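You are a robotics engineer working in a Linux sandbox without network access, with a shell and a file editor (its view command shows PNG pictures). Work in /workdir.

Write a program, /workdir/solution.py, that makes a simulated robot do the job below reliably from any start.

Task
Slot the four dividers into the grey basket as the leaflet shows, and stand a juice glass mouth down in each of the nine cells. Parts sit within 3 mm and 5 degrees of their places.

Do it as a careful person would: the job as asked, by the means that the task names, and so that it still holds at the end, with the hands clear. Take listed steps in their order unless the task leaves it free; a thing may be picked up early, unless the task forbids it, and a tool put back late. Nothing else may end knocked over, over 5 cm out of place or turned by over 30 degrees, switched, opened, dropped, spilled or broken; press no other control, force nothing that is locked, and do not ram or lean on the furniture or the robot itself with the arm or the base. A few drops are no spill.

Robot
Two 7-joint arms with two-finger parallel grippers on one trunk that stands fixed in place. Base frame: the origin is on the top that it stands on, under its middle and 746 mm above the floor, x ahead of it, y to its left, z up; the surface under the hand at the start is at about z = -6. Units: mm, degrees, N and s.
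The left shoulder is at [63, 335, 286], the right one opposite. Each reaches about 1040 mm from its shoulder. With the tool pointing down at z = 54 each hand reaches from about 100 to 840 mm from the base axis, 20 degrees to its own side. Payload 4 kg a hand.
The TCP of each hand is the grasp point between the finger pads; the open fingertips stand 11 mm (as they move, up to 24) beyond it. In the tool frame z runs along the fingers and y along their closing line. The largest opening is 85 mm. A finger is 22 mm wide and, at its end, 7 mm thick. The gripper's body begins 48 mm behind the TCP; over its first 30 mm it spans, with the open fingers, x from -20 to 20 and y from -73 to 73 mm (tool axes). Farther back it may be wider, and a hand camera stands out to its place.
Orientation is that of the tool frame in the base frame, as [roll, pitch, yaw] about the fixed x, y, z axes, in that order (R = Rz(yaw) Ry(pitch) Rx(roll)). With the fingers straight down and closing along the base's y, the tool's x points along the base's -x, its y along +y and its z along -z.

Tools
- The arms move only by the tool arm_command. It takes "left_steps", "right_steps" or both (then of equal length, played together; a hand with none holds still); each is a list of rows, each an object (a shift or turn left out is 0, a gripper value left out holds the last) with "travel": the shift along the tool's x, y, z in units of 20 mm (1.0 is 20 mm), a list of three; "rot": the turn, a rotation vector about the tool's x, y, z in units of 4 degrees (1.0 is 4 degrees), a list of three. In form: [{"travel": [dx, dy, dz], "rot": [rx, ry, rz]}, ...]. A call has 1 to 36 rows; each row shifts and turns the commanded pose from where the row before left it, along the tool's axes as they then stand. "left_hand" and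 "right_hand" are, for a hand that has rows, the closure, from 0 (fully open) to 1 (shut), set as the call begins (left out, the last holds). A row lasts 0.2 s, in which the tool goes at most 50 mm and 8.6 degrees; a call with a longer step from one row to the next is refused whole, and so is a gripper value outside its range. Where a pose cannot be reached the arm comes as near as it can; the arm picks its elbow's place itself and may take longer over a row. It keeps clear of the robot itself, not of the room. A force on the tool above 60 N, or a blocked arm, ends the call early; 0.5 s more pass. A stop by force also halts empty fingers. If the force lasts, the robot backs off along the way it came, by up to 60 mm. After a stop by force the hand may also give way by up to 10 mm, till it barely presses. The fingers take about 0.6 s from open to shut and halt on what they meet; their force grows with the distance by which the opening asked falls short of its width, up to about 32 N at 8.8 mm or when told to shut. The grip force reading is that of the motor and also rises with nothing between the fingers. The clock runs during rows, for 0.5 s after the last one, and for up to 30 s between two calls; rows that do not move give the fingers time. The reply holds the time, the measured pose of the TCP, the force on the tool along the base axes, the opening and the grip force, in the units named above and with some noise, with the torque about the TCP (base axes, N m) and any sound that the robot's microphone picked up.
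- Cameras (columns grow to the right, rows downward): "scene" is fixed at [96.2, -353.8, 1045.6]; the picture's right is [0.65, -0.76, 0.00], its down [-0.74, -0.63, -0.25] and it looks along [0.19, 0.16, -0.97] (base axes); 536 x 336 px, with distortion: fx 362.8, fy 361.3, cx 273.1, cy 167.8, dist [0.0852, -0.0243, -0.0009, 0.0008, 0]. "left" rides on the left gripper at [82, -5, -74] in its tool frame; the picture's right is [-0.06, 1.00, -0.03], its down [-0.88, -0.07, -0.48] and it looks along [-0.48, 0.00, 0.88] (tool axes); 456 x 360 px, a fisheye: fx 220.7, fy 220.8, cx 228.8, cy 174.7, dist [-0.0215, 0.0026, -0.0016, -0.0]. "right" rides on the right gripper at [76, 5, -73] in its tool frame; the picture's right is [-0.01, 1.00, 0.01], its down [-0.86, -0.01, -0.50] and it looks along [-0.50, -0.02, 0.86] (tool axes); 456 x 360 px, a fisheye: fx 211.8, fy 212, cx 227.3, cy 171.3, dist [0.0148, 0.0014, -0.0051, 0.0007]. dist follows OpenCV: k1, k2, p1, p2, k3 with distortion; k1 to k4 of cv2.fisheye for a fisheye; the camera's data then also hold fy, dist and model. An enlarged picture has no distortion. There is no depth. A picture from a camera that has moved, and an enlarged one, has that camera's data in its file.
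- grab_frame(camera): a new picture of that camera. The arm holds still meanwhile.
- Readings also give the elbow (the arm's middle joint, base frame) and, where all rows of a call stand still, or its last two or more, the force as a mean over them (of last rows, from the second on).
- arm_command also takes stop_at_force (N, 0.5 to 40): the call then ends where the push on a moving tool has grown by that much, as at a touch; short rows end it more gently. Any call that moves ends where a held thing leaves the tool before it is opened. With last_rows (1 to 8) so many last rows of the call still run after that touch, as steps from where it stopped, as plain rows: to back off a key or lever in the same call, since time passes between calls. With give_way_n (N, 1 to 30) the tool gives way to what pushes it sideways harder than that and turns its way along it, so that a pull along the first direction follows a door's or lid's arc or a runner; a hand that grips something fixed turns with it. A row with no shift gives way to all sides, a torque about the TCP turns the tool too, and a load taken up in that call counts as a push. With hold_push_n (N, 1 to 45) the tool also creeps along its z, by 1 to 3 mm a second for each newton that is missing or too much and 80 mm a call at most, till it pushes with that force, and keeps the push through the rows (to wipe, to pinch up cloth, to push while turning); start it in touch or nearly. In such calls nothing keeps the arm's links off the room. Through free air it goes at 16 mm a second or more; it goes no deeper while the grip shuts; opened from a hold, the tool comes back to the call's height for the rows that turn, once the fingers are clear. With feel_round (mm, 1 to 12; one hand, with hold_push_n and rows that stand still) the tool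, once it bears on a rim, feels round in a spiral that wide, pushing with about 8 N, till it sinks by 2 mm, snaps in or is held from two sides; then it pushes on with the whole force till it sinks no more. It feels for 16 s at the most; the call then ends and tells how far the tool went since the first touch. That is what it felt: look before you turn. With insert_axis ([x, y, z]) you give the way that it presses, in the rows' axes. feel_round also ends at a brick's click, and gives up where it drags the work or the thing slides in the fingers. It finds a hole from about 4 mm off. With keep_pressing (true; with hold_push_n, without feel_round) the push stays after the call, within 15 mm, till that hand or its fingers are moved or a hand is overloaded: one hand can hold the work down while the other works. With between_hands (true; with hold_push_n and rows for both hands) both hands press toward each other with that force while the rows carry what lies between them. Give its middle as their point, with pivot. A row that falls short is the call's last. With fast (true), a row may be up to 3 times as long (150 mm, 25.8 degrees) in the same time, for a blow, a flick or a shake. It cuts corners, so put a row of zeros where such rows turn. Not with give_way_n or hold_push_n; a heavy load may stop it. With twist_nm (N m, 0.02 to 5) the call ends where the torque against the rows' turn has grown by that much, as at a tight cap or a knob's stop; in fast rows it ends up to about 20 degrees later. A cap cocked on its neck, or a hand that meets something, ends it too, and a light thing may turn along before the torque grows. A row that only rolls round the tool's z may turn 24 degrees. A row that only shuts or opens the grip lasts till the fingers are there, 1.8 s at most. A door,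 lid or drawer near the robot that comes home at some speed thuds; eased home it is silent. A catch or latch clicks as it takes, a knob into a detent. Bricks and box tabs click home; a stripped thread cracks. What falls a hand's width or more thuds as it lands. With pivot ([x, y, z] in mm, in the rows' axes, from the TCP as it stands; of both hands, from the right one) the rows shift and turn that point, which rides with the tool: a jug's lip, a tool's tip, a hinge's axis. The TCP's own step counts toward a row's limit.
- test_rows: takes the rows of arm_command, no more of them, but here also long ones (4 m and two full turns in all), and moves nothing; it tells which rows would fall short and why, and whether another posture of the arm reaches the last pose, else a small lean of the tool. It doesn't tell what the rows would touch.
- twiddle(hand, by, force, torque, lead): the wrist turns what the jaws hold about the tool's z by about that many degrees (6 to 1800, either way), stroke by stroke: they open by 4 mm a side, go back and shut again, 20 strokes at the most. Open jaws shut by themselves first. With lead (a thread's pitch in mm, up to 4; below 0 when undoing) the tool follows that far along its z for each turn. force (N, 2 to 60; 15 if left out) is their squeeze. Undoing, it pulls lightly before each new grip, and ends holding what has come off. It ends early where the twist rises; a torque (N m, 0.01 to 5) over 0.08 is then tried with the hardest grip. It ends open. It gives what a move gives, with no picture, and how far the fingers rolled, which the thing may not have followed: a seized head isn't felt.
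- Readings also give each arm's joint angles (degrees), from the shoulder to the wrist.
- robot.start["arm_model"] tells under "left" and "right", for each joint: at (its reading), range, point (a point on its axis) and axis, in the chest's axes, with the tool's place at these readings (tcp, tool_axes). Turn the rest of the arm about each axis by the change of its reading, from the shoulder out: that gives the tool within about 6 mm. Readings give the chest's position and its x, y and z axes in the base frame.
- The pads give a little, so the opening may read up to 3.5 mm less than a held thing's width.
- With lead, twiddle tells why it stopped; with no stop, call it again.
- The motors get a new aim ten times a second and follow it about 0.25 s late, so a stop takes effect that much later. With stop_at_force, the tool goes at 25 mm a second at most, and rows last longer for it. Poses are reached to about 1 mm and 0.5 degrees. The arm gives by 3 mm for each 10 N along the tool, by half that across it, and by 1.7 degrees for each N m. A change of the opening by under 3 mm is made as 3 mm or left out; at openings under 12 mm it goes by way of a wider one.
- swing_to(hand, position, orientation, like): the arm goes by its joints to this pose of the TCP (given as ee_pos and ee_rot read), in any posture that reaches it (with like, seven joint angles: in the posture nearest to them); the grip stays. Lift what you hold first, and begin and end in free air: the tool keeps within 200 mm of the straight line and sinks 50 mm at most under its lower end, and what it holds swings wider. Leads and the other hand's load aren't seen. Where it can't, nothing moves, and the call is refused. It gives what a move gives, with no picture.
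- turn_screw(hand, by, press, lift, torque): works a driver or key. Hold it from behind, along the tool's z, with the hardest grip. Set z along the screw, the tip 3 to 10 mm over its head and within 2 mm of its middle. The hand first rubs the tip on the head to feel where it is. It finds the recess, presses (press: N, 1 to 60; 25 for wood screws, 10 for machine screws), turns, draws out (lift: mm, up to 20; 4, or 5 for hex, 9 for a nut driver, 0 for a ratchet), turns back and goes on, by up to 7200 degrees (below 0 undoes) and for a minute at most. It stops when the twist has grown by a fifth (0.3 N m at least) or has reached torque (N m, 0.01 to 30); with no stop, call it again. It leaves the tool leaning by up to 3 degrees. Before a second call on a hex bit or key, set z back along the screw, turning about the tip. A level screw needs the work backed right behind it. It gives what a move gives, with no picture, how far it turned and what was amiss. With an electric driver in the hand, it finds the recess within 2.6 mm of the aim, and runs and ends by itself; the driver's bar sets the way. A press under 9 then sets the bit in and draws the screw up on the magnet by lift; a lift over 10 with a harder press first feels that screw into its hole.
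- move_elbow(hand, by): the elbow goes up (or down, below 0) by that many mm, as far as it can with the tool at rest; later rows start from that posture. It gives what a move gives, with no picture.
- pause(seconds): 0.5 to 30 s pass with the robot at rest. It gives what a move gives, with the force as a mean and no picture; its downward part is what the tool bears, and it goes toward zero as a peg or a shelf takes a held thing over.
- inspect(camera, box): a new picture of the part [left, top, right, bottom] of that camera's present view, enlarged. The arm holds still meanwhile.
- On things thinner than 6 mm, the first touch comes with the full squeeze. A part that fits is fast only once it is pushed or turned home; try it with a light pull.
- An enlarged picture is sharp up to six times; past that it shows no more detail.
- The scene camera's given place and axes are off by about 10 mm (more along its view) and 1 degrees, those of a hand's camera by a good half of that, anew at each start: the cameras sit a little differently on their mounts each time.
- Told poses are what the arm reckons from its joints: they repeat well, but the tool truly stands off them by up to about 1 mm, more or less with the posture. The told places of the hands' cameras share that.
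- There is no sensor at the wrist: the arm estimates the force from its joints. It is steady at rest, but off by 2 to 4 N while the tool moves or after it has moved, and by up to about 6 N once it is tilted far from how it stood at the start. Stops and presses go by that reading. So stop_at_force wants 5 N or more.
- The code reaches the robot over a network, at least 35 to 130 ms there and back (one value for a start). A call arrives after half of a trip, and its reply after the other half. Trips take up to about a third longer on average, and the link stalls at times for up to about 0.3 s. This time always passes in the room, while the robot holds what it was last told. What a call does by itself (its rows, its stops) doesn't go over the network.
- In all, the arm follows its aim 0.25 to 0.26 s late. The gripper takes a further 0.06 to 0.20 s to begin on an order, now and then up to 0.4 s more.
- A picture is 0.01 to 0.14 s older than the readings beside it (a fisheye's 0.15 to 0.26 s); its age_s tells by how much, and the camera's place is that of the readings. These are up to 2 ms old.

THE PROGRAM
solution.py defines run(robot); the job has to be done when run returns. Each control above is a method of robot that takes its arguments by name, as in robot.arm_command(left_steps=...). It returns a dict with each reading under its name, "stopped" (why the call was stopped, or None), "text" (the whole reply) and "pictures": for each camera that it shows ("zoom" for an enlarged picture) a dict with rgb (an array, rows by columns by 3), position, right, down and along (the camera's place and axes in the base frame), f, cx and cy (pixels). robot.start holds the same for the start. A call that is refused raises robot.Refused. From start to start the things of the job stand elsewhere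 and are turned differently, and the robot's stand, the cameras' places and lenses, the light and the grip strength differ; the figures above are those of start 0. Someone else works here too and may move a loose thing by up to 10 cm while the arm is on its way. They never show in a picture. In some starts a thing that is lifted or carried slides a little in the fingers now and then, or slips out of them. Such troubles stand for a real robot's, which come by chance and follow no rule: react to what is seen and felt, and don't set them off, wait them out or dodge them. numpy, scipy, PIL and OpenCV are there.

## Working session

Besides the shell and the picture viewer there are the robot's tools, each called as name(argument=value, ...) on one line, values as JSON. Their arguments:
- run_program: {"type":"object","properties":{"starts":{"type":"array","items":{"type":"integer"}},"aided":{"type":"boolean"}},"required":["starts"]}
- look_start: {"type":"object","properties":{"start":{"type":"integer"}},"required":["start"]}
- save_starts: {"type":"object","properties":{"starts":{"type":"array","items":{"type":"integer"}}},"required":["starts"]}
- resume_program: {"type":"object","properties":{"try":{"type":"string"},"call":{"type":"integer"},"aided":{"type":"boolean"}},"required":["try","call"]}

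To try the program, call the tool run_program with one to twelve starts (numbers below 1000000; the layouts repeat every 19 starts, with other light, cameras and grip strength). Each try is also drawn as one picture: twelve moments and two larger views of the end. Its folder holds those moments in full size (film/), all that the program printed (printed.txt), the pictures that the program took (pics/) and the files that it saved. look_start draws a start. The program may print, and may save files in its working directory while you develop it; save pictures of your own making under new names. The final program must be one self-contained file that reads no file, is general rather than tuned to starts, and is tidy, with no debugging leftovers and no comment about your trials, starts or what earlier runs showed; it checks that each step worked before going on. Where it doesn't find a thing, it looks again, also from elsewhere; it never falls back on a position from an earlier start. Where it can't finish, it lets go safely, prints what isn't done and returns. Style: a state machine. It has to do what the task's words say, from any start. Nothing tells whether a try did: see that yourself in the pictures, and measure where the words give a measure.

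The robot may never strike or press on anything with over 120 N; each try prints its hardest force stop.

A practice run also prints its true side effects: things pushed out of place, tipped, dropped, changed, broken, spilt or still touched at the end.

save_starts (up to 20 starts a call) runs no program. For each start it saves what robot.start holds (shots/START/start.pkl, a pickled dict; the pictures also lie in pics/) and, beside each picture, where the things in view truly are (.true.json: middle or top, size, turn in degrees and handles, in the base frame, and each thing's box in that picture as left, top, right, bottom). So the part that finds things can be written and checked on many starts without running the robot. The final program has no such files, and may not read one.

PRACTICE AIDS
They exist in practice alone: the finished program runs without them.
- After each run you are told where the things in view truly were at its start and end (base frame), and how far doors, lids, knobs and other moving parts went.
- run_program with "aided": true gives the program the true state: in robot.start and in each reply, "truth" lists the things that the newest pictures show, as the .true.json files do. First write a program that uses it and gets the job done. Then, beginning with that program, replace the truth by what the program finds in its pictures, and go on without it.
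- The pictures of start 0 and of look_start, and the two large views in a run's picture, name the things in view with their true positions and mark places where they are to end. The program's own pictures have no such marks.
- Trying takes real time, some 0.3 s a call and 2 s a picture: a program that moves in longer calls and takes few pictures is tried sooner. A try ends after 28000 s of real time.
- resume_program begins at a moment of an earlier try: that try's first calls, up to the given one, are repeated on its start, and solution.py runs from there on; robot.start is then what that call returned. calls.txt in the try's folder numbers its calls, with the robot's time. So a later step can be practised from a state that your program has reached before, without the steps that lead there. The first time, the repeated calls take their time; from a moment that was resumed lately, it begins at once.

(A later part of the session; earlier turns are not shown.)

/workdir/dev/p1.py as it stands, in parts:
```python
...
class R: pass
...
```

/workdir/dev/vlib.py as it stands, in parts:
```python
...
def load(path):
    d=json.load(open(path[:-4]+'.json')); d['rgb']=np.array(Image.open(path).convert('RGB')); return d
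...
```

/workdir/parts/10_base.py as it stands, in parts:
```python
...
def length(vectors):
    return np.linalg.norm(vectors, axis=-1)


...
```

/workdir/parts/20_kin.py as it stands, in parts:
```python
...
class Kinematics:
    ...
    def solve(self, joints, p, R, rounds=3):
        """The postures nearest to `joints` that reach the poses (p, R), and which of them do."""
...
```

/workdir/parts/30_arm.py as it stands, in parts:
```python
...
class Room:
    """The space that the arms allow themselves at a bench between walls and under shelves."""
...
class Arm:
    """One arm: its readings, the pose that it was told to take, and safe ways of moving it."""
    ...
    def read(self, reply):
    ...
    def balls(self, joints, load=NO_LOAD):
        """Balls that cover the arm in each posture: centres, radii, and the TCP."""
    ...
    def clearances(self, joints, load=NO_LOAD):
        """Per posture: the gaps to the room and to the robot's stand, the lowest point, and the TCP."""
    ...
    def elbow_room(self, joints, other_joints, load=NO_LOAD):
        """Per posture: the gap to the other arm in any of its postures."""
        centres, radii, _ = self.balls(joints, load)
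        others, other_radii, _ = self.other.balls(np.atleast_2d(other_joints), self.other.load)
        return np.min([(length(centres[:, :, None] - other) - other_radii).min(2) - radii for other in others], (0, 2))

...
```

run_program(starts=[20,21,22,23,24,27,28,36], aided=true)

```text
start 20: the program ran to its end; ended at 744 s after 370 calls; force stops 0; side effects: none; picture: runs/009_start20/film.png
truly, at the start (base frame, mm): glass basket middle [374.0, 24.0, 24.0], turned -84.0 degrees; long divider middle [228.0, 317.0, 25.0], turned 81.0 degrees; long divider middle [316.0, 317.0, 25.0], turned 103.0 degrees; cross divider middle [369.0, 326.0, 25.0], turned 99.0 degrees; cross divider middle [438.0, 338.0, 25.0], turned 99.0 degrees; juice glass middle [472.0, -190.0, 41.0], turned -81.0 degrees; juice glass middle [507.0, -265.0, 41.0], turned 40.0 degrees; juice glass middle [505.0, -346.0, 41.0], turned -7.0 degrees; juice glass middle [397.0, -176.0, 41.0], turned 68.0 degrees; juice glass middle [395.0, -240.0, 41.0], turned -119.0 degrees; juice glass middle [383.0, -351.0, 41.0], turned 6.0 degrees; juice glass middle [327.0, -170.0, 41.0], turned 97.0 degrees; juice glass middle [325.0, -261.0, 41.0], turned -120.0 degrees; juice glass middle [313.0, -346.0, 41.0], turned 163.0 degrees; glass basket leaflet middle [629.0, 100.0, 125.0], turned -83.0 degrees; draining tray middle [399.0, -257.0, 3.0], turned -94.0 degrees
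truly, at the end (base frame, mm): glass basket middle [374.0, 24.0, 24.0], turned -84.0 degrees; long divider middle [228.0, 317.0, 25.0], turned 81.0 degrees; long divider middle [406.0, 27.0, 27.0], turned 96.0 degrees; cross divider middle [370.0, 56.0, 27.0], turned 6.0 degrees; cross divider middle [377.0, -8.0, 27.0], turned 6.0 degrees; juice glass middle [444.0, -34.0, 43.0], turned -64.0 degrees; juice glass middle [432.0, 94.0, 43.0], turned 76.0 degrees; juice glass middle [437.0, 28.0, 43.0], turned 41.0 degrees; juice glass middle [367.0, 86.0, 43.0], turned 110.0 degrees; juice glass middle [374.0, 22.0, 43.0], turned -143.0 degrees; juice glass middle [380.0, -41.0, 43.0], turned 36.0 degrees; juice glass middle [304.0, 80.0, 43.0], turned 146.0 degrees; juice glass middle [310.0, 16.0, 43.0], turned -124.0 degrees; juice glass middle [316.0, -47.0, 43.0], turned -125.0 degrees; divider tray middle [334.0, 321.0, 7.0], turned -81.0 degrees; draining tray middle [399.0, -257.0, 3.0], turned -94.0 degrees
!! FAILED no plan [228. 317.  49.]
!! MOVED juice glass [507.0, -265.0, 41.0] [469.0, -267.0, 41.0] 40.0 39.0 call 169
BAD juice glass [ -0.6  -2.7 -40.2] 180 call 215

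start 21: the program ran to its end; ended at 521 s after 352 calls; force stops 0; side effects: none; picture: runs/009_start21/film.png
truly, at the start (base frame, mm): glass basket middle [282.0, -260.0, 17.0], turned -101.0 degrees; long divider middle [386.0, -542.0, 18.0], turned -99.0 degrees; long divider middle [299.0, -533.0, 18.0], turned -94.0 degrees; cross divider middle [234.0, -518.0, 18.0], turned -97.0 degrees; cross divider middle [160.0, -507.0, 18.0], turned -97.0 degrees; juice glass middle [289.0, 11.0, 35.0], turned 102.0 degrees; juice glass middle [305.0, 80.0, 35.0], turned -136.0 degrees; juice glass middle [304.0, 185.0, 35.0], turned -49.0 degrees; juice glass middle [378.0, -5.0, 35.0], turned -43.0 degrees; juice glass middle [387.0, 93.0, 35.0], turned -34.0 degrees; juice glass middle [401.0, 162.0, 35.0], turned 153.0 degrees; juice glass middle [455.0, -2.0, 35.0], turned 19.0 degrees; juice glass middle [446.0, 59.0, 35.0], turned -162.0 degrees; juice glass middle [469.0, 133.0, 35.0], turned 32.0 degrees; draining tray middle [380.0, 80.0, -3.0], turned 81.0 degrees; glass basket leaflet middle [606.0, -321.0, 123.0], turned -97.0 degrees
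truly, at the end (base frame, mm): glass basket middle [284.0, -259.0, 17.0], turned -100.0 degrees; long divider middle [314.0, -265.0, 20.0], turned -100.0 degrees; long divider middle [232.0, -232.0, 24.0], turned 82.0 degrees; cross divider middle [278.0, -290.0, 34.0], turned -10.0 degrees; cross divider middle [291.0, -228.0, 50.0], turned -10.0 degrees; juice glass middle [208.0, -317.0, 42.0], turned 126.0 degrees; juice glass middle [231.0, -191.0, 78.0], turned -110.0 degrees; juice glass middle [222.0, -255.0, 60.0], turned -9.0 degrees; juice glass middle [274.0, -321.0, 36.0], turned -10.0 degrees; juice glass middle [286.0, -259.0, 36.0], turned -11.0 degrees; juice glass middle [295.0, -198.0, 36.0], turned -173.0 degrees; juice glass middle [346.0, -268.0, 36.0], turned 31.0 degrees; juice glass middle [334.0, -332.0, 36.0], turned -151.0 degrees; juice glass middle [358.0, -208.0, 36.0], turned 67.0 degrees; divider tray middle [283.0, -525.0, 1.0], turned 81.0 degrees; draining tray middle [380.0, 80.0, -3.0], turned 81.0 degrees
HIGH divider 40 call 79 F [ 0.7 -0.7  1.6] T [-167.4  -81.3   25.8]
HIGH divider 40 call 81 F [ 0.9  0.4 -0.1] T [ 137.3 -236.7  -83.3]
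HIGH divider 38 call 83 F [0.7 1.  0.1] T [-227.8 -252.   248.1]
HIGH divider 36 call 85 F [ 0.1 -2.   0.2] T [-268.1  -58.1  178.1]
BAD long divider [-20.2  21.  -20. ] 92 call 90
BAD cross divider [ -0.   -0.2 -11. ] 4 call 108
HIGH divider 34 call 125 F [-0.  -1.1 -1. ] T [-134.4  238.9   67.7]
HIGH divider 34 call 127 F [ 0.6 -0.1 -1.5] T [ 62.   37.9 123.8]
HIGH divider 33 call 129 F [ 0.2  1.  -3.5] T [-189.2  126.8   56. ]
HIGH divider 47 call 131 F [ 0.2 -1.4 -1.8] T [-286.5  -36.6   16.6]
BAD cross divider [1.  0.2 5. ] 7 call 136
BAD juice glass [  2.2   4.  -39.7] 180 call 180
HIGH glass 50 call 269 F [-0.7  1.1 -1.3] T [39.8 60.3 61.5]
HIGH glass 50 call 271 F [-0.7  0.1 -1.6] T [-15.2 121.6  37. ]
HIGH glass 49 call 273 F [ 1.9 -0.2 -0.7] T [ -48.  -214.9  -10.4]
HIGH glass 50 call 275 F [ 1.3  0.8 -2.4] T [ -51.8 -300.1  -88.7]
BAD juice glass [-0.9 -2.9  3.3] 164 call 280
HIGH glass 57 call 296 F [ 0.8 -0.6 -3.4] T [-216.9   -5.8 -134.2]
HIGH glass 57 call 298 F [ 0.3 -1.1 -3.1] T [-318.5  257.7  -82.1]
HIGH glass 56 call 300 F [ 0.7 -1.1 -2.8] T [-210.5  151.2   14.8]
HIGH glass 57 call 302 F [ 1.3 -2.  -2.7] T [-271.5  136.7   46.1]
BAD juice glass [  0.   -6.9 -15.7] 164 call 307
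HIGH glass 45 call 322 F [ 0.8 -0.4 -2.7] T [-24.  -49.2  20. ]
HIGH glass 45 call 324 F [ 2.2 -1.2 -0.9] T [-261.1 -215.5  101.3]
HIGH glass 38 call 326 F [ 1.2 -0.2 -2.9] T [ -73.7 -179.    70.9]
HIGH glass 45 call 328 F [ 1.2 -0.3 -2.6] T [-123.5 -118.2  145.9]
BAD juice glass [ -3.1  -6.9 -33.7] 163 call 333

start 22: the program ran to its end; ended at 730 s after 398 calls; force stops 0; side effects: none; picture: runs/009_start22/film.png
truly, at the start (base frame, mm): glass basket middle [354.0, -45.0, 18.0], turned -94.0 degrees; long divider middle [276.0, 223.0, 19.0], turned 88.0 degrees; long divider middle [357.0, 206.0, 19.0], turned 92.0 degrees; cross divider middle [408.0, 219.0, 19.0], turned 88.0 degrees; cross divider middle [474.0, 217.0, 19.0], turned 88.0 degrees; juice glass middle [453.0, -284.0, 35.0], turned -109.0 degrees; juice glass middle [479.0, -372.0, 35.0], turned -131.0 degrees; juice glass middle [490.0, -454.0, 35.0], turned -42.0 degrees; juice glass middle [388.0, -269.0, 35.0], turned -71.0 degrees; juice glass middle [396.0, -353.0, 35.0], turned 91.0 degrees; juice glass middle [425.0, -429.0, 35.0], turned 80.0 degrees; juice glass middle [275.0, -274.0, 35.0], turned -4.0 degrees; juice glass middle [294.0, -352.0, 35.0], turned 44.0 degrees; juice glass middle [298.0, -476.0, 35.0], turned 134.0 degrees; glass basket leaflet middle [668.0, -105.0, 123.0], turned -83.0 degrees; draining tray middle [395.0, -364.0, -1.0], turned -83.0 degrees
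truly, at the end (base frame, mm): glass basket middle [354.0, -44.0, 18.0], turned -94.0 degrees; long divider middle [322.0, -49.0, 44.0], turned 82.0 degrees; long divider middle [384.0, -46.0, 25.0], turned 86.0 degrees; cross divider middle [354.0, -13.0, 54.0], turned 5.0 degrees; cross divider middle [349.0, -74.0, 57.0], turned 1.0 degrees; juice glass middle [409.0, -108.0, 36.0], turned -74.0 degrees; juice glass middle [414.0, -46.0, 36.0], turned -134.0 degrees; juice glass middle [418.0, 16.0, 37.0], turned 4.0 degrees; juice glass middle [351.0, -107.0, 36.0], turned -96.0 degrees; juice glass middle [355.0, -49.0, 36.0], turned 143.0 degrees; juice glass middle [358.0, 16.0, 36.0], turned 145.0 degrees; juice glass middle [287.0, -107.0, 79.0], turned 8.0 degrees; juice glass middle [299.0, -44.0, 91.0], turned 117.0 degrees; juice glass middle [294.0, 20.0, 42.0], turned -8.0 degrees; draining tray middle [395.0, -364.0, -1.0], turned -83.0 degrees; divider tray middle [375.0, 220.0, 2.0], turned -92.0 degrees
HIGH divider 28 call 81 F [ 5.4  2.1 -1.5] T [ 499.4 -577.1  169.3]
HIGH divider 29 call 83 F [2.5 1.  0.7] T [ 355.4 -544.5   63.9]
HIGH divider 28 call 85 F [ 1.7  1.  -0.2] T [ 358.9 -687.   113.8]
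HIGH divider 28 call 87 F [-1.2  1.6 -1.8] T [ 572.1 -408.2   97.3]
BAD long divider [-2.1 -5.1  0. ] 16 call 92
HIGH divider 43 call 109 F [ 1.1 -3.1  2.1] T [-685.7 -110.1 -228.7]
HIGH divider 41 call 111 F [ 0.9 -1.9  1.7] T [-252.3 -143.6  -24.8]
HIGH divider 39 call 113 F [ 3.2 -0.9 -0.3] T [-611.9 -435.6 -228.6]
HIGH divider 39 call 115 F [ 1.7 -2.5 -1. ] T [-345.  -319.2 -339.7]
BAD cross divider [-2.9 -1.1 24. ] 10 call 120
HIGH divider 55 call 137 F [ 0.6 -3.2  0.2] T [-451.1 -210.1   26.8]
HIGH divider 49 call 139 F [-0.3 -2.6  0.7] T [-645.7  177.8 -229.3]
HIGH divider 47 call 141 F [ 0.  -2.3 -0.3] T [-357.7  126.3 -106.7]
HIGH divider 53 call 143 F [ 1.6 -2.9 -0.6] T [-575.6 -382.7   71.9]
BAD cross divider [-2.1  2.1 17. ] 14 call 148
BAD juice glass [ -1.2  -8.1 -26.2] 115 call 321
HIGH glass 47 call 337 F [1.5 0.7 1.7] T [-185.7 -295.3 -126.5]
HIGH glass 42 call 339 F [3.1 1.4 1.3] T [-131.  -473.9   40.2]
HIGH glass 43 call 341 F [0.2 0.7 0.9] T [-42.5 -76.3 -40.8]
HIGH glass 41 call 343 F [1.4 0.4 0.8] T [ -93.8 -274.4   -8.9]
BAD juice glass [ 1.  -7.2 15.8] 131 call 348
HIGH glass 43 call 363 F [3.8 0.3 1.2] T [-295.5 -218.5 -127. ]
HIGH glass 43 call 365 F [ 4.4  1.3 -0.4] T [ -14.6 -532.9   62.5]
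HIGH glass 43 call 367 F [3.9 3.4 1.8] T [ -34.3 -313.6 -131.7]
HIGH glass 43 call 369 F [2.7 0.9 0.1] T [-282.8 -337.5 -178.7]
BAD juice glass [-2.9 -7.2  4.8] 171 call 374

start 23: the program ran to its end; ended at 891 s after 401 calls; force stops 0; side effects: gr divider3 was dropped, not set down; picture: runs/009_start23/film.png
truly, at the start (base frame, mm): glass basket middle [315.0, -12.0, 20.0], turned -93.0 degrees; long divider middle [479.0, 280.0, 21.0], turned -88.0 degrees; long divider middle [395.0, 275.0, 21.0], turned -85.0 degrees; cross divider middle [337.0, 274.0, 21.0], turned -88.0 degrees; cross divider middle [265.0, 271.0, 21.0], turned -88.0 degrees; juice glass middle [472.0, -218.0, 38.0], turned -63.0 degrees; juice glass middle [516.0, -271.0, 38.0], turned 106.0 degrees; juice glass middle [513.0, -348.0, 38.0], turned 20.0 degrees; juice glass middle [365.0, -229.0, 38.0], turned 169.0 degrees; juice glass middle [383.0, -315.0, 38.0], turned -11.0 degrees; juice glass middle [398.0, -404.0, 38.0], turned -63.0 degrees; juice glass middle [292.0, -245.0, 38.0], turned -170.0 degrees; juice glass middle [276.0, -322.0, 38.0], turned 165.0 degrees; juice glass middle [333.0, -397.0, 38.0], turned 176.0 degrees; glass basket leaflet middle [667.0, -24.0, 123.0], turned -88.0 degrees; draining tray middle [393.0, -300.0, -1.0], turned -81.0 degrees
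truly, at the end (base frame, mm): glass basket middle [315.0, -12.0, 20.0], turned -93.0 degrees; long divider middle [347.0, -14.0, 24.0], turned -93.0 degrees; long divider middle [283.0, -10.0, 24.0], turned 87.0 degrees; cross divider middle [313.0, -44.0, 24.0], turned 177.0 degrees; cross divider middle [266.0, 269.0, 21.0], turned -88.0 degrees; juice glass middle [376.0, -79.0, 40.0], turned -3.0 degrees; juice glass middle [383.0, 51.0, 40.0], turned -134.0 degrees; juice glass middle [379.0, -15.0, 40.0], turned 57.0 degrees; juice glass middle [312.0, -77.0, 40.0], turned 148.0 degrees; juice glass middle [315.0, -11.0, 40.0], turned 47.0 degrees; juice glass middle [319.0, 51.0, 40.0], turned 130.0 degrees; juice glass middle [251.0, -9.0, 40.0], turned -103.0 degrees; juice glass middle [247.0, -72.0, 40.0], turned -112.0 degrees; juice glass middle [254.0, 56.0, 40.0], turned -63.0 degrees; divider tray middle [372.0, 276.0, 3.0], turned -88.0 degrees; draining tray middle [393.0, -300.0, -1.0], turned -81.0 degrees
!! TROUBLE cross divider the left arm finds no safe way to [312.  20.  49.] call 168 [265.  266.4 189. ]
   from [265.0, 271.0, 21.0] to [([266.0, 269.0, 22.0], 1)]

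start 24: the program ran to its end; ended at 855 s after 414 calls; force stops 0; side effects: none; picture: runs/009_start24/film.png
truly, at the start (base frame, mm): glass basket middle [264.0, -64.0, 26.0], turned -97.0 degrees; long divider middle [228.0, 252.0, 27.0], turned -70.0 degrees; long divider middle [295.0, 255.0, 27.0], turned 87.0 degrees; cross divider middle [367.0, 251.0, 27.0], turned 87.0 degrees; cross divider middle [440.0, 247.0, 27.0], turned 87.0 degrees; juice glass middle [405.0, -269.0, 44.0], turned 121.0 degrees; juice glass middle [394.0, -344.0, 44.0], turned 144.0 degrees; juice glass middle [362.0, -407.0, 44.0], turned 65.0 degrees; juice glass middle [315.0, -232.0, 44.0], turned -9.0 degrees; juice glass middle [291.0, -299.0, 44.0], turned 38.0 degrees; juice glass middle [263.0, -390.0, 44.0], turned 140.0 degrees; juice glass middle [231.0, -224.0, 44.0], turned 92.0 degrees; juice glass middle [181.0, -298.0, 44.0], turned -176.0 degrees; juice glass middle [171.0, -390.0, 44.0], turned 39.0 degrees; glass basket leaflet middle [629.0, -117.0, 124.0], turned -104.0 degrees; divider tray middle [331.0, 253.0, 8.0], turned -93.0 degrees
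truly, at the end (base frame, mm): glass basket middle [264.0, -64.0, 26.0], turned -97.0 degrees; long divider middle [231.0, -58.0, 29.0], turned -97.0 degrees; long divider middle [296.0, -67.0, 29.0], turned 83.0 degrees; cross divider middle [269.0, -31.0, 60.0], turned -7.0 degrees; cross divider middle [260.0, -96.0, 29.0], turned -7.0 degrees; juice glass middle [338.0, -6.0, 46.0], turned 162.0 degrees; juice glass middle [329.0, -72.0, 46.0], turned -157.0 degrees; juice glass middle [321.0, -137.0, 46.0], turned 103.0 degrees; juice glass middle [272.0, 2.0, 46.0], turned 53.0 degrees; juice glass middle [264.0, -62.0, 46.0], turned 71.0 degrees; juice glass middle [263.0, -390.0, 44.0], turned 140.0 degrees; juice glass middle [206.0, 12.0, 46.0], turned 95.0 degrees; juice glass middle [197.0, -58.0, 46.0], turned 173.0 degrees; juice glass middle [171.0, -390.0, 44.0], turned 39.0 degrees; draining tray middle [286.0, -326.0, 4.0], turned -100.0 degrees; divider tray middle [331.0, 253.0, 8.0], turned -93.0 degrees
HIGH divider 36 call 123 F [-0.3 -0.9  1. ] T [-203.1   57.8 -125. ]
HIGH divider 30 call 125 F [-0.5 -1.6  0.1] T [ 100.5  175.  -224. ]
HIGH divider 30 call 127 F [-1.4 -1.6 -1.6] T [-291.7  170.5 -174.5]
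HIGH divider 41 call 129 F [-0.3 -0.9  0.8] T [ 130.4 -120.1 -248.3]
BAD cross divider [-4.   2.3  7. ] 11 call 134
the right arm finds no safe way to [ 264. -137.  207.]
the right arm finds no safe way to [ 270. -261.  221.]
!! FAILED no plan [ 263. -390.   85.]
HIGH glass 36 call 337 F [0.3 0.3 1.3] T [ 194.  -225.3   40. ]
HIGH glass 36 call 339 F [-0.4 -0.2 -0.5] T [ -32.9 -268.  -110. ]
HIGH glass 36 call 341 F [-0.4  1.   1.3] T [ 294.1  -66.3 -100. ]
HIGH glass 42 call 343 F [ 0.  -0.5  0.8] T [-106.2 -208.6 -160. ]
HIGH glass 36 call 367 F [-2.1  1.2 -1.5] T [ 190.8   77.3 -120. ]
HIGH glass 36 call 369 F [ 0.   0.  -0.9] T [  99.4  -92.8 -300. ]
HIGH glass 36 call 371 F [-0.1 -0.1 -0.2] T [-142.6  -12.7  -90. ]
!! FAILED no plan [ 171. -390.   85.]

start 27: the program ran to its end; ended at 832 s after 402 calls; force stops 0; side effects: none; picture: runs/009_start27/film.png
truly, at the start (base frame, mm): glass basket middle [328.0, -62.0, 24.0], turned -97.0 degrees; long divider middle [230.0, 305.0, 25.0], turned 73.0 degrees; long divider middle [294.0, 281.0, 25.0], turned 77.0 degrees; cross divider middle [370.0, 262.0, 25.0], turned 73.0 degrees; cross divider middle [452.0, 232.0, 25.0], turned 72.0 degrees; juice glass middle [376.0, -261.0, 42.0], turned -177.0 degrees; juice glass middle [388.0, -340.0, 42.0], turned -124.0 degrees; juice glass middle [381.0, -413.0, 42.0], turned 160.0 degrees; juice glass middle [295.0, -261.0, 42.0], turned 10.0 degrees; juice glass middle [280.0, -351.0, 42.0], turned -136.0 degrees; juice glass middle [271.0, -417.0, 42.0], turned -5.0 degrees; juice glass middle [217.0, -260.0, 42.0], turned -64.0 degrees; juice glass middle [181.0, -329.0, 42.0], turned 138.0 degrees; juice glass middle [198.0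, -436.0, 42.0], turned 138.0 degrees; glass basket leaflet middle [611.0, -47.0, 119.0], turned -97.0 degrees; draining tray middle [296.0, -341.0, 2.0], turned -89.0 degrees
truly, at the end (base frame, mm): glass basket middle [328.0, -62.0, 24.0], turned -97.0 degrees; long divider middle [230.0, 305.0, 25.0], turned 73.0 degrees; long divider middle [362.0, -66.0, 27.0], turned 83.0 degrees; cross divider middle [333.0, -29.0, 27.0], turned -7.0 degrees; cross divider middle [325.0, -95.0, 27.0], turned -7.0 degrees; juice glass middle [388.0, -136.0, 44.0], turned 163.0 degrees; juice glass middle [403.0, -3.0, 44.0], turned -97.0 degrees; juice glass middle [395.0, -70.0, 44.0], turned -137.0 degrees; juice glass middle [336.0, 4.0, 44.0], turned 23.0 degrees; juice glass middle [329.0, -62.0, 44.0], turned -78.0 degrees; juice glass middle [321.0, -128.0, 44.0], turned 63.0 degrees; juice glass middle [270.0, 13.0, 44.0], turned -38.0 degrees; juice glass middle [181.0, -329.0, 42.0], turned 138.0 degrees; juice glass middle [198.0, -436.0, 42.0], turned 138.0 degrees; draining tray middle [296.0, -341.0, 2.0], turned -89.0 degrees; divider tray middle [335.0, 273.0, 6.0], turned -107.0 degrees
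!! TROUBLE long divider stopped in row 5 (left hand): the held thing left the tool; the comman call 94 [292.9 276.9 189.2]
   from [294.0, 281.0, 25.0] to [([294.0, 278.0, 25.0], 0)]
!! FAILED no plan [230. 305.  50.]
!! TROUBLE juice glass stopped in row 4 (right hand): the held thing left the tool; the comma call 212 [ 388.4 -339.1  179. ]
   from [388.0, -340.0, 42.0] to [([389.0, -340.0, 42.0], 180)]
!! FAILED no plan [ 198. -436.   84.]
!! FAILED stopped in row 6 (left hand): the arm was blocked (hand on the other arm); the commanded pose is now the measured one

start 28: the program ran to its end; ended at 794 s after 432 calls; force stops 0; side effects: none; picture: runs/009_start28/film.png
truly, at the start (base frame, mm): glass basket middle [324.0, -47.0, 25.0], turned -96.0 degrees; long divider middle [177.0, 232.0, 26.0], turned 90.0 degrees; long divider middle [265.0, 210.0, 26.0], turned 91.0 degrees; cross divider middle [322.0, 232.0, 26.0], turned 90.0 degrees; cross divider middle [406.0, 241.0, 26.0], turned 89.0 degrees; juice glass middle [390.0, -242.0, 42.0], turned 106.0 degrees; juice glass middle [396.0, -319.0, 42.0], turned 142.0 degrees; juice glass middle [365.0, -400.0, 42.0], turned -24.0 degrees; juice glass middle [278.0, -236.0, 42.0], turned -41.0 degrees; juice glass middle [294.0, -299.0, 42.0], turned -130.0 degrees; juice glass middle [281.0, -407.0, 42.0], turned 38.0 degrees; juice glass middle [213.0, -238.0, 42.0], turned -7.0 degrees; juice glass middle [177.0, -310.0, 42.0], turned 95.0 degrees; juice glass middle [190.0, -421.0, 42.0], turned 77.0 degrees; draining tray middle [291.0, -322.0, 3.0], turned -89.0 degrees; glass basket leaflet middle [610.0, -79.0, 119.0], turned -92.0 degrees
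truly, at the end (base frame, mm): glass basket middle [318.0, -62.0, 25.0], turned -90.0 degrees; long divider middle [285.0, -55.0, 52.0], turned 89.0 degrees; long divider middle [351.0, -61.0, 28.0], turned 90.0 degrees; cross divider middle [320.0, -29.0, 76.0], turned 180.0 degrees; cross divider middle [316.0, -94.0, 62.0], turned 175.0 degrees; juice glass middle [383.0, -63.0, 45.0], turned 149.0 degrees; juice glass middle [383.0, 2.0, 45.0], turned -77.0 degrees; juice glass middle [387.0, -121.0, 48.0], turned -16.0 degrees; juice glass middle [321.0, -128.0, 45.0], turned -30.0 degrees; juice glass middle [314.0, 0.0, 78.0], turned -109.0 degrees; juice glass middle [321.0, -60.0, 45.0], turned 90.0 degrees; juice glass middle [251.0, 4.0, 45.0], turned -29.0 degrees; juice glass middle [236.0, -395.0, 25.0], turned -108.0 degrees; juice glass middle [189.0, -422.0, 42.0], turned 78.0 degrees; draining tray middle [291.0, -322.0, 3.0], turned -89.0 degrees; divider tray middle [286.0, 232.0, 7.0], turned -90.0 degrees
284.3  350. ]
HIGH divider 30 call 120 F [ 1.5 -0.8 -3.3] T [ -18.8 -370.1  100. ]
BAD long divider [4.6 5.6 1. ] 16 call 125
HIGH divider 57 call 140 F [-0.4 -0.3 -4.8] T [-458.5   47.     4.8]
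HIGH divider 57 call 142 F [-1.3 -1.4 -3.3] T [-346.9  136.     8.1]
HIGH divider 57 call 144 F [ 0.1  1.9 -2.1] T [-413.7 -120.4   96.1]
HIGH divider 58 call 146 F [-0.8  0.2 -2.9] T [-19.  102.6  -4. ]
BAD cross divider [ 0.4 -1.4 18. ] 12 call 151
HIGH divider 73 call 168 F [-1.4 -2.5 -1.8] T [-514.8  184.7  -48.1]
HIGH divider 50 call 170 F [ 0.7 -0.1 -3.3] T [ -96.5 -162.8   81.7]
HIGH divider 49 call 172 F [-1.2 -0.7 -1.8] T [-207.7  171.1   47.9]
HIGH divider 48 call 174 F [-2.2 -3.5 -2.3] T [-445.2  -14.7    7.6]
BAD cross divider [-0.4 -2.6 28. ] 34 call 179
HIGH glass 69 call 252 F [ 3.4 -1.3 -0.4] T [-224.2 -553.8  174.4]
HIGH glass 62 call 254 F [ 1.3 -2.1 -0.2] T [-545.5 -472.7  126.6]
HIGH glass 51 call 256 F [ 0.4 -1.7  0.6] T [-433.  -331.9  130.1]
HIGH glass 49 call 258 F [ 2.2 -2.  -0.6] T [-474.6 -649.1  114.1]
BAD juice glass [  0.4 -13.7 -16.1] 114 call 263
HIGH glass 35 call 278 F [-0.  -3.2  0.3] T [-131.8 -385.2  248.8]
HIGH glass 31 call 280 F [ 0.4 -3.4 -0.6] T [ -40.4 -301.5   57.2]
HIGH glass 30 call 282 F [ 3.5 -1.1 -2.9] T [-282.2 -395.7  -33.6]
HIGH glass 36 call 284 F [ 2.8 -3.3 -0.4] T [-159.9 -804.   229.9]
BAD juice glass [-2.9 -1.5 -5.1] 150 call 289
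HIGH glass 32 call 305 F [ 2.7 -5.  -1.7] T [-670.6 -390.4  -54.2]
HIGH glass 33 call 307 F [ 1.9 -3.7 -1.2] T [-360.7 -564.2  -38.2]
HIGH glass 31 call 309 F [ 2.1 -0.2 -0.5] T [-148.8 -597.2  -88.3]
HIGH glass 36 call 311 F [ 2.6 -5.1 -1.4] T [-327.8 -592.5  285.5]
BAD juice glass [  3.    2.  -41.1] 180 call 316
!! BASKET MOVED [323.0, -48.0, 25.0] [320.0, -53.0, 25.0] -95.0 -93.0
HIGH glass 52 call 353 F [ 1.8 -1.6 -0. ] T [ 59.4 -13.1 -60. ]
HIGH glass 51 call 355 F [ 2.2 -2.  -0.7] T [130.9  13.2  90. ]
HIGH glass 49 call 357 F [ 3.  -1.4 -1.8] T [ 10.   -0.5 -50. ]
HIGH glass 53 call 359 F [ 2.4 -1.5 -0.9] T [-64.6 -86.7  -0. ]
BAD juice glass [ -6.7 -12.2 -41.1] 0 call 364
!! BASKET MOVED [320.0, -53.0, 25.0] [318.0, -62.0, 25.0] -93.0 -90.0
!! FAILED no plan [ 190. -421.   84.]
HIGH glass 55 call 400 F [-0.8  0.  -0.7] T [ 20. -90.  30.]
HIGH glass 55 call 402 F [-0.3 -1.2 -1.3] T [-270. -110.  -10.]
HIGH glass 55 call 404 F [-0.7 -0.8 -0.1] T [-180.  110.  130.]
HIGH glass 54 call 406 F [-0.5  0.8 -1.4] T [ 160. -120.   60.]
BAD juice glass [ 68.8  -0.2 -41.1] 180 call 411

start 36: the program ran to its end; ended at 707 s after 353 calls; force stops 0; side effects: none; picture: runs/009_start36/film.png
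truly, at the start (base frame, mm): glass basket middle [334.0, -70.0, 24.0], turned -100.0 degrees; long divider middle [406.0, -380.0, 25.0], turned 61.0 degrees; long divider middle [334.0, -387.0, 25.0], turned 92.0 degrees; cross divider middle [251.0, -370.0, 25.0], turned 101.0 degrees; cross divider middle [161.0, -372.0, 25.0], turned -99.0 degrees; juice glass middle [428.0, 274.0, 42.0], turned 2.0 degrees; juice glass middle [411.0, 209.0, 42.0], turned 89.0 degrees; juice glass middle [423.0, 114.0, 42.0], turned 153.0 degrees; juice glass middle [336.0, 300.0, 42.0], turned -160.0 degrees; juice glass middle [340.0, 198.0, 42.0], turned -115.0 degrees; juice glass middle [327.0, 129.0, 42.0], turned -43.0 degrees; juice glass middle [233.0, 316.0, 42.0], turned 30.0 degrees; juice glass middle [232.0, 219.0, 42.0], turned 87.0 degrees; juice glass middle [248.0, 102.0, 42.0], turned -56.0 degrees; glass basket leaflet middle [615.0, -50.0, 122.0], turned -98.0 degrees; divider tray middle [297.0, -383.0, 6.0], turned 84.0 degrees
truly, at the end (base frame, mm): glass basket middle [334.0, -70.0, 24.0], turned -100.0 degrees; long divider middle [367.0, -76.0, 27.0], turned 80.0 degrees; long divider middle [301.0, -65.0, 27.0], turned 80.0 degrees; cross divider middle [251.0, -370.0, 25.0], turned 101.0 degrees; cross divider middle [340.0, -38.0, 27.0], turned -10.0 degrees; juice glass middle [388.0, -147.0, 44.0], turned -130.0 degrees; juice glass middle [412.0, -16.0, 44.0], turned 100.0 degrees; juice glass middle [399.0, -81.0, 44.0], turned 110.0 degrees; juice glass middle [334.0, -69.0, 44.0], turned 120.0 degrees; juice glass middle [323.0, -135.0, 44.0], turned 165.0 degrees; juice glass middle [346.0, -5.0, 44.0], turned -90.0 degrees; juice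 glass middle [268.0, -59.0, 44.0], turned -40.0 degrees; juice glass middle [280.0, 7.0, 44.0], turned 36.0 degrees; juice glass middle [257.0, -124.0, 44.0], turned -70.0 degrees; divider tray middle [297.0, -383.0, 6.0], turned 84.0 degrees; draining tray middle [329.0, 203.0, 2.0], turned -93.0 degrees
the right arm finds no safe way to [407. -70. 205.]
!! FAILED no plan [ 251. -370.   50.]
!! MOVED juice glass [423.0, 114.0, 42.0] [410.0, 148.0, 42.0] 153.0 152.0 call 183
```

```bash
cd /workdir/runs; for s in 20 21 22 23 24 27 28 36; do echo "== $s refused $(grep -c REFUSED 009_start$s/trace.txt) short $(grep -c 'fall short' 009_start$s/trace.txt) notravel $(grep -c 'no travel' 009_start$s/trace.txt) swings $(grep -c swing_to 009_start$s/trace.txt)"; done; cat 009_start*/trace.txt | grep REFUSED | sed 's/.*REFUSED//; s/\[.*//' | sed 's/[0-9]\+/N/g' | sort | uniq -c; cat 009_start*/trace.txt | grep "fall short" | cut -c1-260 | head -8; cat > ../dev/slides.py <<'E'
import re,sys,glob,numpy as np
for f in sorted(glob.glob('/workdir/runs/00[89]*/trace.txt')):
    out=[];g=None
    for l in open(f):
        m=re.search(r'INHAND (\w+) (\w+) \[(.*?)\] (\S+) (\S+)',l)
        if m:
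            v=np.array(m[3].split(),float)
            if m[1]=='gripped': g=v
            else: out.append('%s%.0f'%(m[2][0],v[2]-g[2])+('(t%s)'%m[5] if m[5] not in('0','180','179') else ''))
        m=re.search(r'SEAT (\S+)',l)
        if m: out[-1]+='/%.0f'%float(m[1])
    print(f[14:26],*out)
E
python3 ../dev/slides.py
```

```text
== 20 refused 16 short 0 notravel 8 swings 122
== 21 refused 0 short 0 notravel 0 swings 62
== 22 refused 4 short 0 notravel 0 swings 94
== 23 refused 16 short 0 notravel 11 swings 135
== 24 refused 38 short 0 notravel 17 swings 170
== 27 refused 20 short 0 notravel 18 swings 153
== 28 refused 18 short 0 notravel 11 swings 127
== 36 refused 12 short 0 notravel 8 swings 108
    124  it found no way there; nothing moved 
008_start0/t d-0 d0 d-0 d0 g-1 g-3 g-0 g-14 g0 g-0 g1 g0 g-1
008_start17/ d0 d0 g-1 g-0 g-0 g-2 g0 g-7 g-0
009_start20/ d-0/-0 d0/-1 d-2/2 g2/0 g-5/6 g-0/2 g-1/3 g0/2 g0/1 g-0/2 g-0/1 g-0/2
009_start21/ d0/-0 d0/36 d0/15 d0/47 g-0/10 g-0/11 g-0/0 g-1/18 g-0/18 g-1/2 g-1/49 g-1/54 g-0/38
009_start22/ d0/0 d-0/23 d0/48 d-0/50 g-0/-0 g-0/-0 g-1/0 g0/0 g-0/-0 g0/0 g2(t159)/10 g3(t173)/36 g-0(t165)/43
009_start23/ d0/0 d-0/0 d0/-0 g-0/1 g-1/-0 g-1/-0 g-0/-0 g-0/-0 g-0/0 g-0/-1 g-0/-1 g-0/0
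009_start24/ d-1/0 d0/0 d-0/-0 d-1/30 g-0/-0 g-0/-0 g0/-0 g0/22 g-1/22 g-0/35 g0/3
009_start27/ d-4(t1)/6 d-8/7 d-0/0 g-0/0 g-0/1 g0/0 g-0/-0 g-0/0 g-0/-0 g-1/1
009_start28/ d0/-0 d-4/28 d0/56 d-0/49 g-1/2 g1/0 g1(t173)/47 g0/50 g0/30 g1/1 g18(t15)/48 g-0/56
009_start36/ d-6(t1)/5 d-0/-0 d0/-0 g-0/0 g0/0 g0/1 g-4/4 g-1/0 g-0/1 g-0/1 g-0/1 g-3/4
```

```bash
cd /workdir/runs; for s in 20 36 23; do echo == $s; grep -n "swing_to" 009_start$s/trace.txt | grep -B1 REFUSED | sed 's/it found no way there; nothing moved//; s/F \[[^]]*\] w [0-9.]*//; s/swing_to//; s/^[0-9]*[:-]//' | tr -s ' ' | awk '!seen[substr($0,4)]++' | cut -c1-150 | head -14; done
```

```text
== 20
17 left t 48.5 [ 199.5 -100.5 290.3] [-179.9 0. -179.8] dq 1.0 [ 50 24 -34 83 14 77 96] [175 205 671]
18 left REFUSED [ 270. -240. 220.] [ 55. 49.8 -37.8 53.9 28.1 83.8 95.1]
19 left REFUSED [246.4 40.9 220. ] [ -87.7 -15.3 -132.1 110.8 -13.2 59.5 141.4]
20 left t 55.2 [417.6 35.7 207. ] [ 179.9 -0.2 -165.1] dq 6.0 [ 70 31 47 93 -25 67 149] [145 123 643]
23 left REFUSED [ 270. -240. 220.] [ 54.3 57.4 -17. 36.7 -8.3 97.9 114.6]
-
71 right t 164.6 [200.3 100. 289.6] [ 179.9 -0.2 -179.9] dq 1.0 [ 49 24 -34 83 14 77 96] [ 176 -205 671]
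72 right REFUSED [200. 240. 290.] [ 56.9 49.4 -56.3 49.5 39.5 95.8 83.6]
73 right REFUSED [247.6 -47.3 220. ] [ -71.9 -23.6 -106.5 111.1 -25.3 64.2 110.7]
95 right t 227.3 [200. 100. 290.] [179.9 -0.2 45.2] dq 3.0 [ 39 30 -54 83 24 80 -48] [ 224 -209 654]
96 right REFUSED [200. 240. 290.] [ 61.5 45.1 -39.1 49.8 26.5 92. -45.2]
98 right t 234.0 [270. 239.8 219.9] [179.9 -25.1 0.1] dq 1.0 [ 64 47 -39 66 53 81 -105] [200 -59 576]
99 right REFUSED [227.5 313.7 192. ] [ 41. 67. -87.1 77.2 81.8 73.4 -39. ]
100 left t 235.0 [213.1 351.7 235.2] [-179.9 -0.3 134.7] dq 2.0 [-69 -24 -37 133 -15 67 -94] [-10 168 668]
== 36
17 right t 58.0 [200.4 100.4 289.5] [-179.9 -0.3 -179.9] dq 1.0 [ 49 24 -34 83 14 77 96] [ 176 -204 670]
18 right REFUSED [200. 240. 290.] [ 56.8 49.4 -56.3 49.6 39.4 95.8 83.6]
19 right REFUSED [247.5 -47.2 220. ] [ -71.9 -23.6 -106.3 111.1 -25.3 64.2 155.8]
-
25 right t 85.5 [199.5 100.7 289.5] [ 179.9 0.1 -134.8] dq 1.0 [ 37 31 -58 83 26 80 130] [ 235 -209 649]
26 right REFUSED [200. 240. 290.] [ 61.4 45.1 -39.1 49.9 26.5 92. 134.8]
27 right REFUSED [200. 240. 290.] [ 61.4 45.1 -39.1 49.9 26.5 92. 89.8]
70 left t 195.5 [ 200.2 -100.3 290.5] [ 179.9 -0.2 -179.8] dq 1.0 [ 49 24 -34 83 14 77 96] [176 204 670]
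71 left REFUSED [ 200. -240. 290.] [ 56.9 49.4 -56.3 49.5 39.5 95.9 83.7]
72 left REFUSED [246.6 40.9 220. ] [ -87.9 -15.4 -132.2 110.7 -13.2 59.5 141.4]
111 right t 273.1 [ 211.6 -391. 235.2] [ 179.9 -0.1 -134.9] dq 2.0 [-86 -24 -40 132 -16 67 -80] [ 40 -160 670]
112 left REFUSED [ 250.7 -368.2 191. ] [74.2 55.5 -0. 40. -1. 72.5 5. ]
113 right t 275.0 [ 213.8 -400.2 235.4] [ 179.9 0. -134.9] dq 2.0 [-63 -17 -27 132 -8 63 -94] [ -2 -222 688]
114 left REFUSED [ 250.4 -366.7 191. ] [ 64.6 47.4 -19.7 63.5 17.5 47.5 -5.4]
== 23
19 left t 50.3 [ 200.4 -100. 289.9] [ 179.9 -0.2 -134.8] dq 0.0 [ 50 24 -33 83 13 76 51] [174 205 671]
20 left REFUSED [ 200. -240. 290.] [ 56.8 49.4 -56.3 49.6 39.4 95.8 83.6]
-
25 left t 68.7 [184.3 58. 289.7] [179.9 0. 179.9] dq 3.0 [-41 -16 -86 108 -17 74 140] [-42 257 688]
26 left REFUSED [ 200. -100. 290.] [ 50.2 24. -32.6 83.3 13.1 76.5 141.4]
27 left REFUSED [ 200. -100. 290.] [ 50.2 24. -32.6 83.3 13.1 76.5 96.4]
115 right t 250.7 [200.2 100.2 289.4] [-179.9 -0.1 179.8] dq 1.0 [ 50 24 -34 83 14 77 96] [ 176 -204 670]
116 right REFUSED [200. 240. 290.] [ 56.9 49.4 -56.3 49.5 39.5 95.8 83.6]
121 right t 270.5 [185.1 -58.1 290.2] [ 179.8 0.1 -180. ] dq 3.0 [-40 -16 -86 108 -17 74 140] [ -41 -260 688]
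122 right REFUSED [200. 100. 290.] [ 50.2 24. -32.6 83.3 13.1 76.5 141.4]
123 right REFUSED [200. 100. 290.] [ 50.2 24. -32.6 83.3 13.1 76.5 96.4]
138 right t 307.9 [270.3 -40.1 220.1] [-179.8 0.1 90. ] dq 1.0 [ 18 18 -46 108 15 60 20] [ 184 -297 687]
139 right REFUSED [265.1 269.2 188. ] [68.7 41.6 -0. 68.9 -5.5 58.6 25.7]
141 right t 313.2 [270.1 100.4 220.2] [-179.8 0. 90. ] dq 1.0 [ 46 30 -28 86 15 67 13] [ 211 -184 650]
```

```bash
cd /workdir; cat > dev/p3.py <<'E'
import sys,re,glob;sys.path+=['dev']
from p1 import *
rows=[]
for d in sorted(glob.glob('runs/009*')):
    r=R();r.start=pickle.load(open(d+'/log.pkl','rb'))['start'];room=Room();A={s:Arm(r,s,room) for s in('left','right')};A['left'].other=A['right'];A['right'].other=A['left']
    for l in open(d+'/trace.txt'):
        w=l.split()
        if len(w)<3 or w[1] not in('swing_to','arm_command'): continue
        a=A[w[2]];V=[np.array(x.split(),float) for x in re.findall(r'\[([-\d\. ]+)\]',l)]
        if w[1]=='arm_command':
            a.joints=a.kinematics.solve(a.joints[None],V[0][None],Rotation.from_euler('xyz',V[1],degrees=True).as_matrix()[None],6)[0][0]
            if 'other arm' in l: print(d,l[:200],a.joints,a.other.joints,a.elbow_room(a.joints[None],a.other.joints),a.clearances(a.joints[None])[1])
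            continue
        ok='REFUSED' not in l;g=V[3] if ok else V[1]
        q=np.linspace(a.joints,g,21);c,rad,tcp=a.balls(q)
        mast=(length(c[...,:2])-55-rad);oth=a.elbow_room(q,a.other.joints);col=[]
        for b in (a,a.other):
            o=c-b.kinematics.shoulder;col.append((np.hypot(length(o[...,:2]),np.maximum(o[...,2],0))-55-rad)[:,1:].min(1))
        rows.append([ok,mast.min(),mast[-1].min(),mast.min(0).argmin(),oth.min(),oth[-1],col[0].min(),col[1].min(),abs(g-a.joints).max(),*tcp[-1]])
        if ok: a.joints=g
X=np.array(rows);np.save('/tmp/sw.npy',X)
bad=X[X[:,0]==0];good=X[X[:,0]==1]
print('good pct',np.percentile(good[:,[1,2,4,5,6,7]],[0,.5,2,10],axis=0))
u=np.unique(bad.round(-1),axis=0,return_index=True)[1];b=bad[u];b=b[np.argsort(b[:,4])]
print(len(b));print(b[b[:,4]>10].round().astype(int)[:,1:])
E
python3 dev/p3.py
```

```text
runs/009_start27 376 arm_command left t 772.6 [ 182.1 -341.   181.2] [-173.4  -15.7 -123.6] F [-1.4 -0.2  0.7] w 61.2 stopped in row 6 (left hand): the arm was blocked (hand on the other arm); the commanded pose is no [75.6 45.7 -1.9 63.3 -6.6 55.5 49. ] [ 28. -15.  39. 131.  11.  62. -40.] [13.6] [10.5]
good pct [[-56.6  -1.5 -16.  -16.   12.9   7.3]
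 [  0.6   4.7 -13.4 -12.1  22.5  16.2]
 [  7.3  16.6  -7.8  -7.5  24.3  54.5]
 [ 22.7  34.1   4.4  19.8  27.8 111.2]]
104
[[ 248  248    0   14   15  102  630    1  246 -403  235]
 [  53   86   15   55  193  146  157  138  246   41  220]
 [  56   87   15   56  184  146  164  137  247   41  220]
 [  42   42    3   60  203  146  164  121  248  -47  220]
 [  34   71   15   61   61  146  159   91  200 -100  290]
 [  36   65   15   62   62  146  153   91  200 -100  290]
 [  54   87   15   79  211  146  159  138  247   41  220]
 [  55   86   15   82  211  146  164  137  246   41  220]
 [  30   71   15   85   85  146  159   90  201  100  290]
 [  31   65   15   85   85  146  153   90  201  100  290]
 [  42   42    3   89  192  146  164  121  247  -47  220]
 [  34   34   15   89  194  146  152   90  184  -58  290]
 [  42   42    3   89  199  146  152  121  248  -47  220]
 [  54   86   15   94  226  146  161  137  247   41  220]
 [  35   43   15   95  197  146  164   90  185   58  290]
 [  65  161    3  202  306  103  353  194  217  197  290]]
```

```bash
cd /workdir; python3 - <<'E'
s=open('dev/p3.py').read()
s=s.replace("        if ok: a.joints=g","        if oth.min()>25: PTS.append((ok,c,rad))\n        if ok: a.joints=g").replace("rows=[]","rows=[];PTS=[]")
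s=s[:s.index("X=np.array")]+'''
import matplotlib;matplotlib.use('Agg');import matplotlib.pyplot as P
f,ax=P.subplots(1,3,figsize=(15,6))
for ok,c,rad in sorted(PTS,key=lambda p:-p[0]):
    rr=length(c[...,:2])-rad
    for k in range(c.shape[1]):
        if rr[:,k].min()<170:
            ax[0].plot(rr[:,k],c[:,k,2],'g' if ok else 'r',lw=.4);ax[0].plot(rr[-1,k],c[-1,k,2],'b.' if ok else 'm.',ms=4)
            j=1 if c[-1,k,2]>520 else 2
            if k in(3,4,5,6,7,15): ax[j].plot(c[:,k,1],c[:,k,0],'g' if ok else 'r',lw=.4);ax[j].plot(c[-1,k,1],c[-1,k,0],'b.' if ok else 'm.',ms=4)
ax[0].set_xlim(0,220)
for j in(1,2): ax[j].set_aspect(1);ax[j].set_xlim(-300,300);ax[j].set_ylim(-150,300);ax[j].grid()
P.tight_layout();P.savefig('v.png',dpi=80)
'''
open('dev/p4.py','w').write(s)
E
python3 dev/p4.py >/dev/null; python3 -c "
import pickle
d=pickle.load(open('shots/0/start.pkl','rb'));print([k for k in d]);print(d['text'][-500:]);print(d['arm_model'].keys())"
```

```text
['stopped', 'text', 'time', 'left_ee_pos', 'left_ee_rot', 'left_ft_force', 'left_ft_torque', 'left_grip_width', 'left_grip_force', 'left_joint angles', 'left_elbow', 'right_ee_pos', 'right_ee_rot', 'right_ft_force', 'right_ft_torque', 'right_grip_width', 'right_grip_force', 'right_joint angles', 'right_elbow', 'chest position', 'chest axes', 'pictures', 'arm_model']
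rip_force: 0.1
left_joint angles: [32.1, 27.2, -24.0, 85.7, 11.4, 69.6, 122.3]
left_elbow: [223.9, 233.9, 661.1]
right_ee_pos: [265.8, -266.2, 327.2]
right_ee_rot: [180.0, 0.1, -180.0]
right_ft_force: [0.0, 0.0, 0.0]
right_ft_torque: [0.0, 0.0, 0.0]
right_grip_width: 85.1
right_grip_force: 0.1
right_joint angles: [77.6, -21.1, 40.5, 114.8, 13.7, 81.8, 139.0]
right_elbow: [35.0, -475.1, 679.9]
chest position: [0.1, 0.1, 285.9]
chest axes: [[1.0, -0.0004, 0.0], [0.0004, 1.0, 0.0], [0.0, 0.0, 1.0]]
dict_keys(['left', 'right'])Traceback (most recent call last):
  File "/workdir/dev/p4.py", line 23, in <module>
    import matplotlib;matplotlib.use('Agg');import matplotlib.pyplot as P
    ^^^^^^^^^^^^^^^^^
ModuleNotFoundError: No module named 'matplotlib'
```

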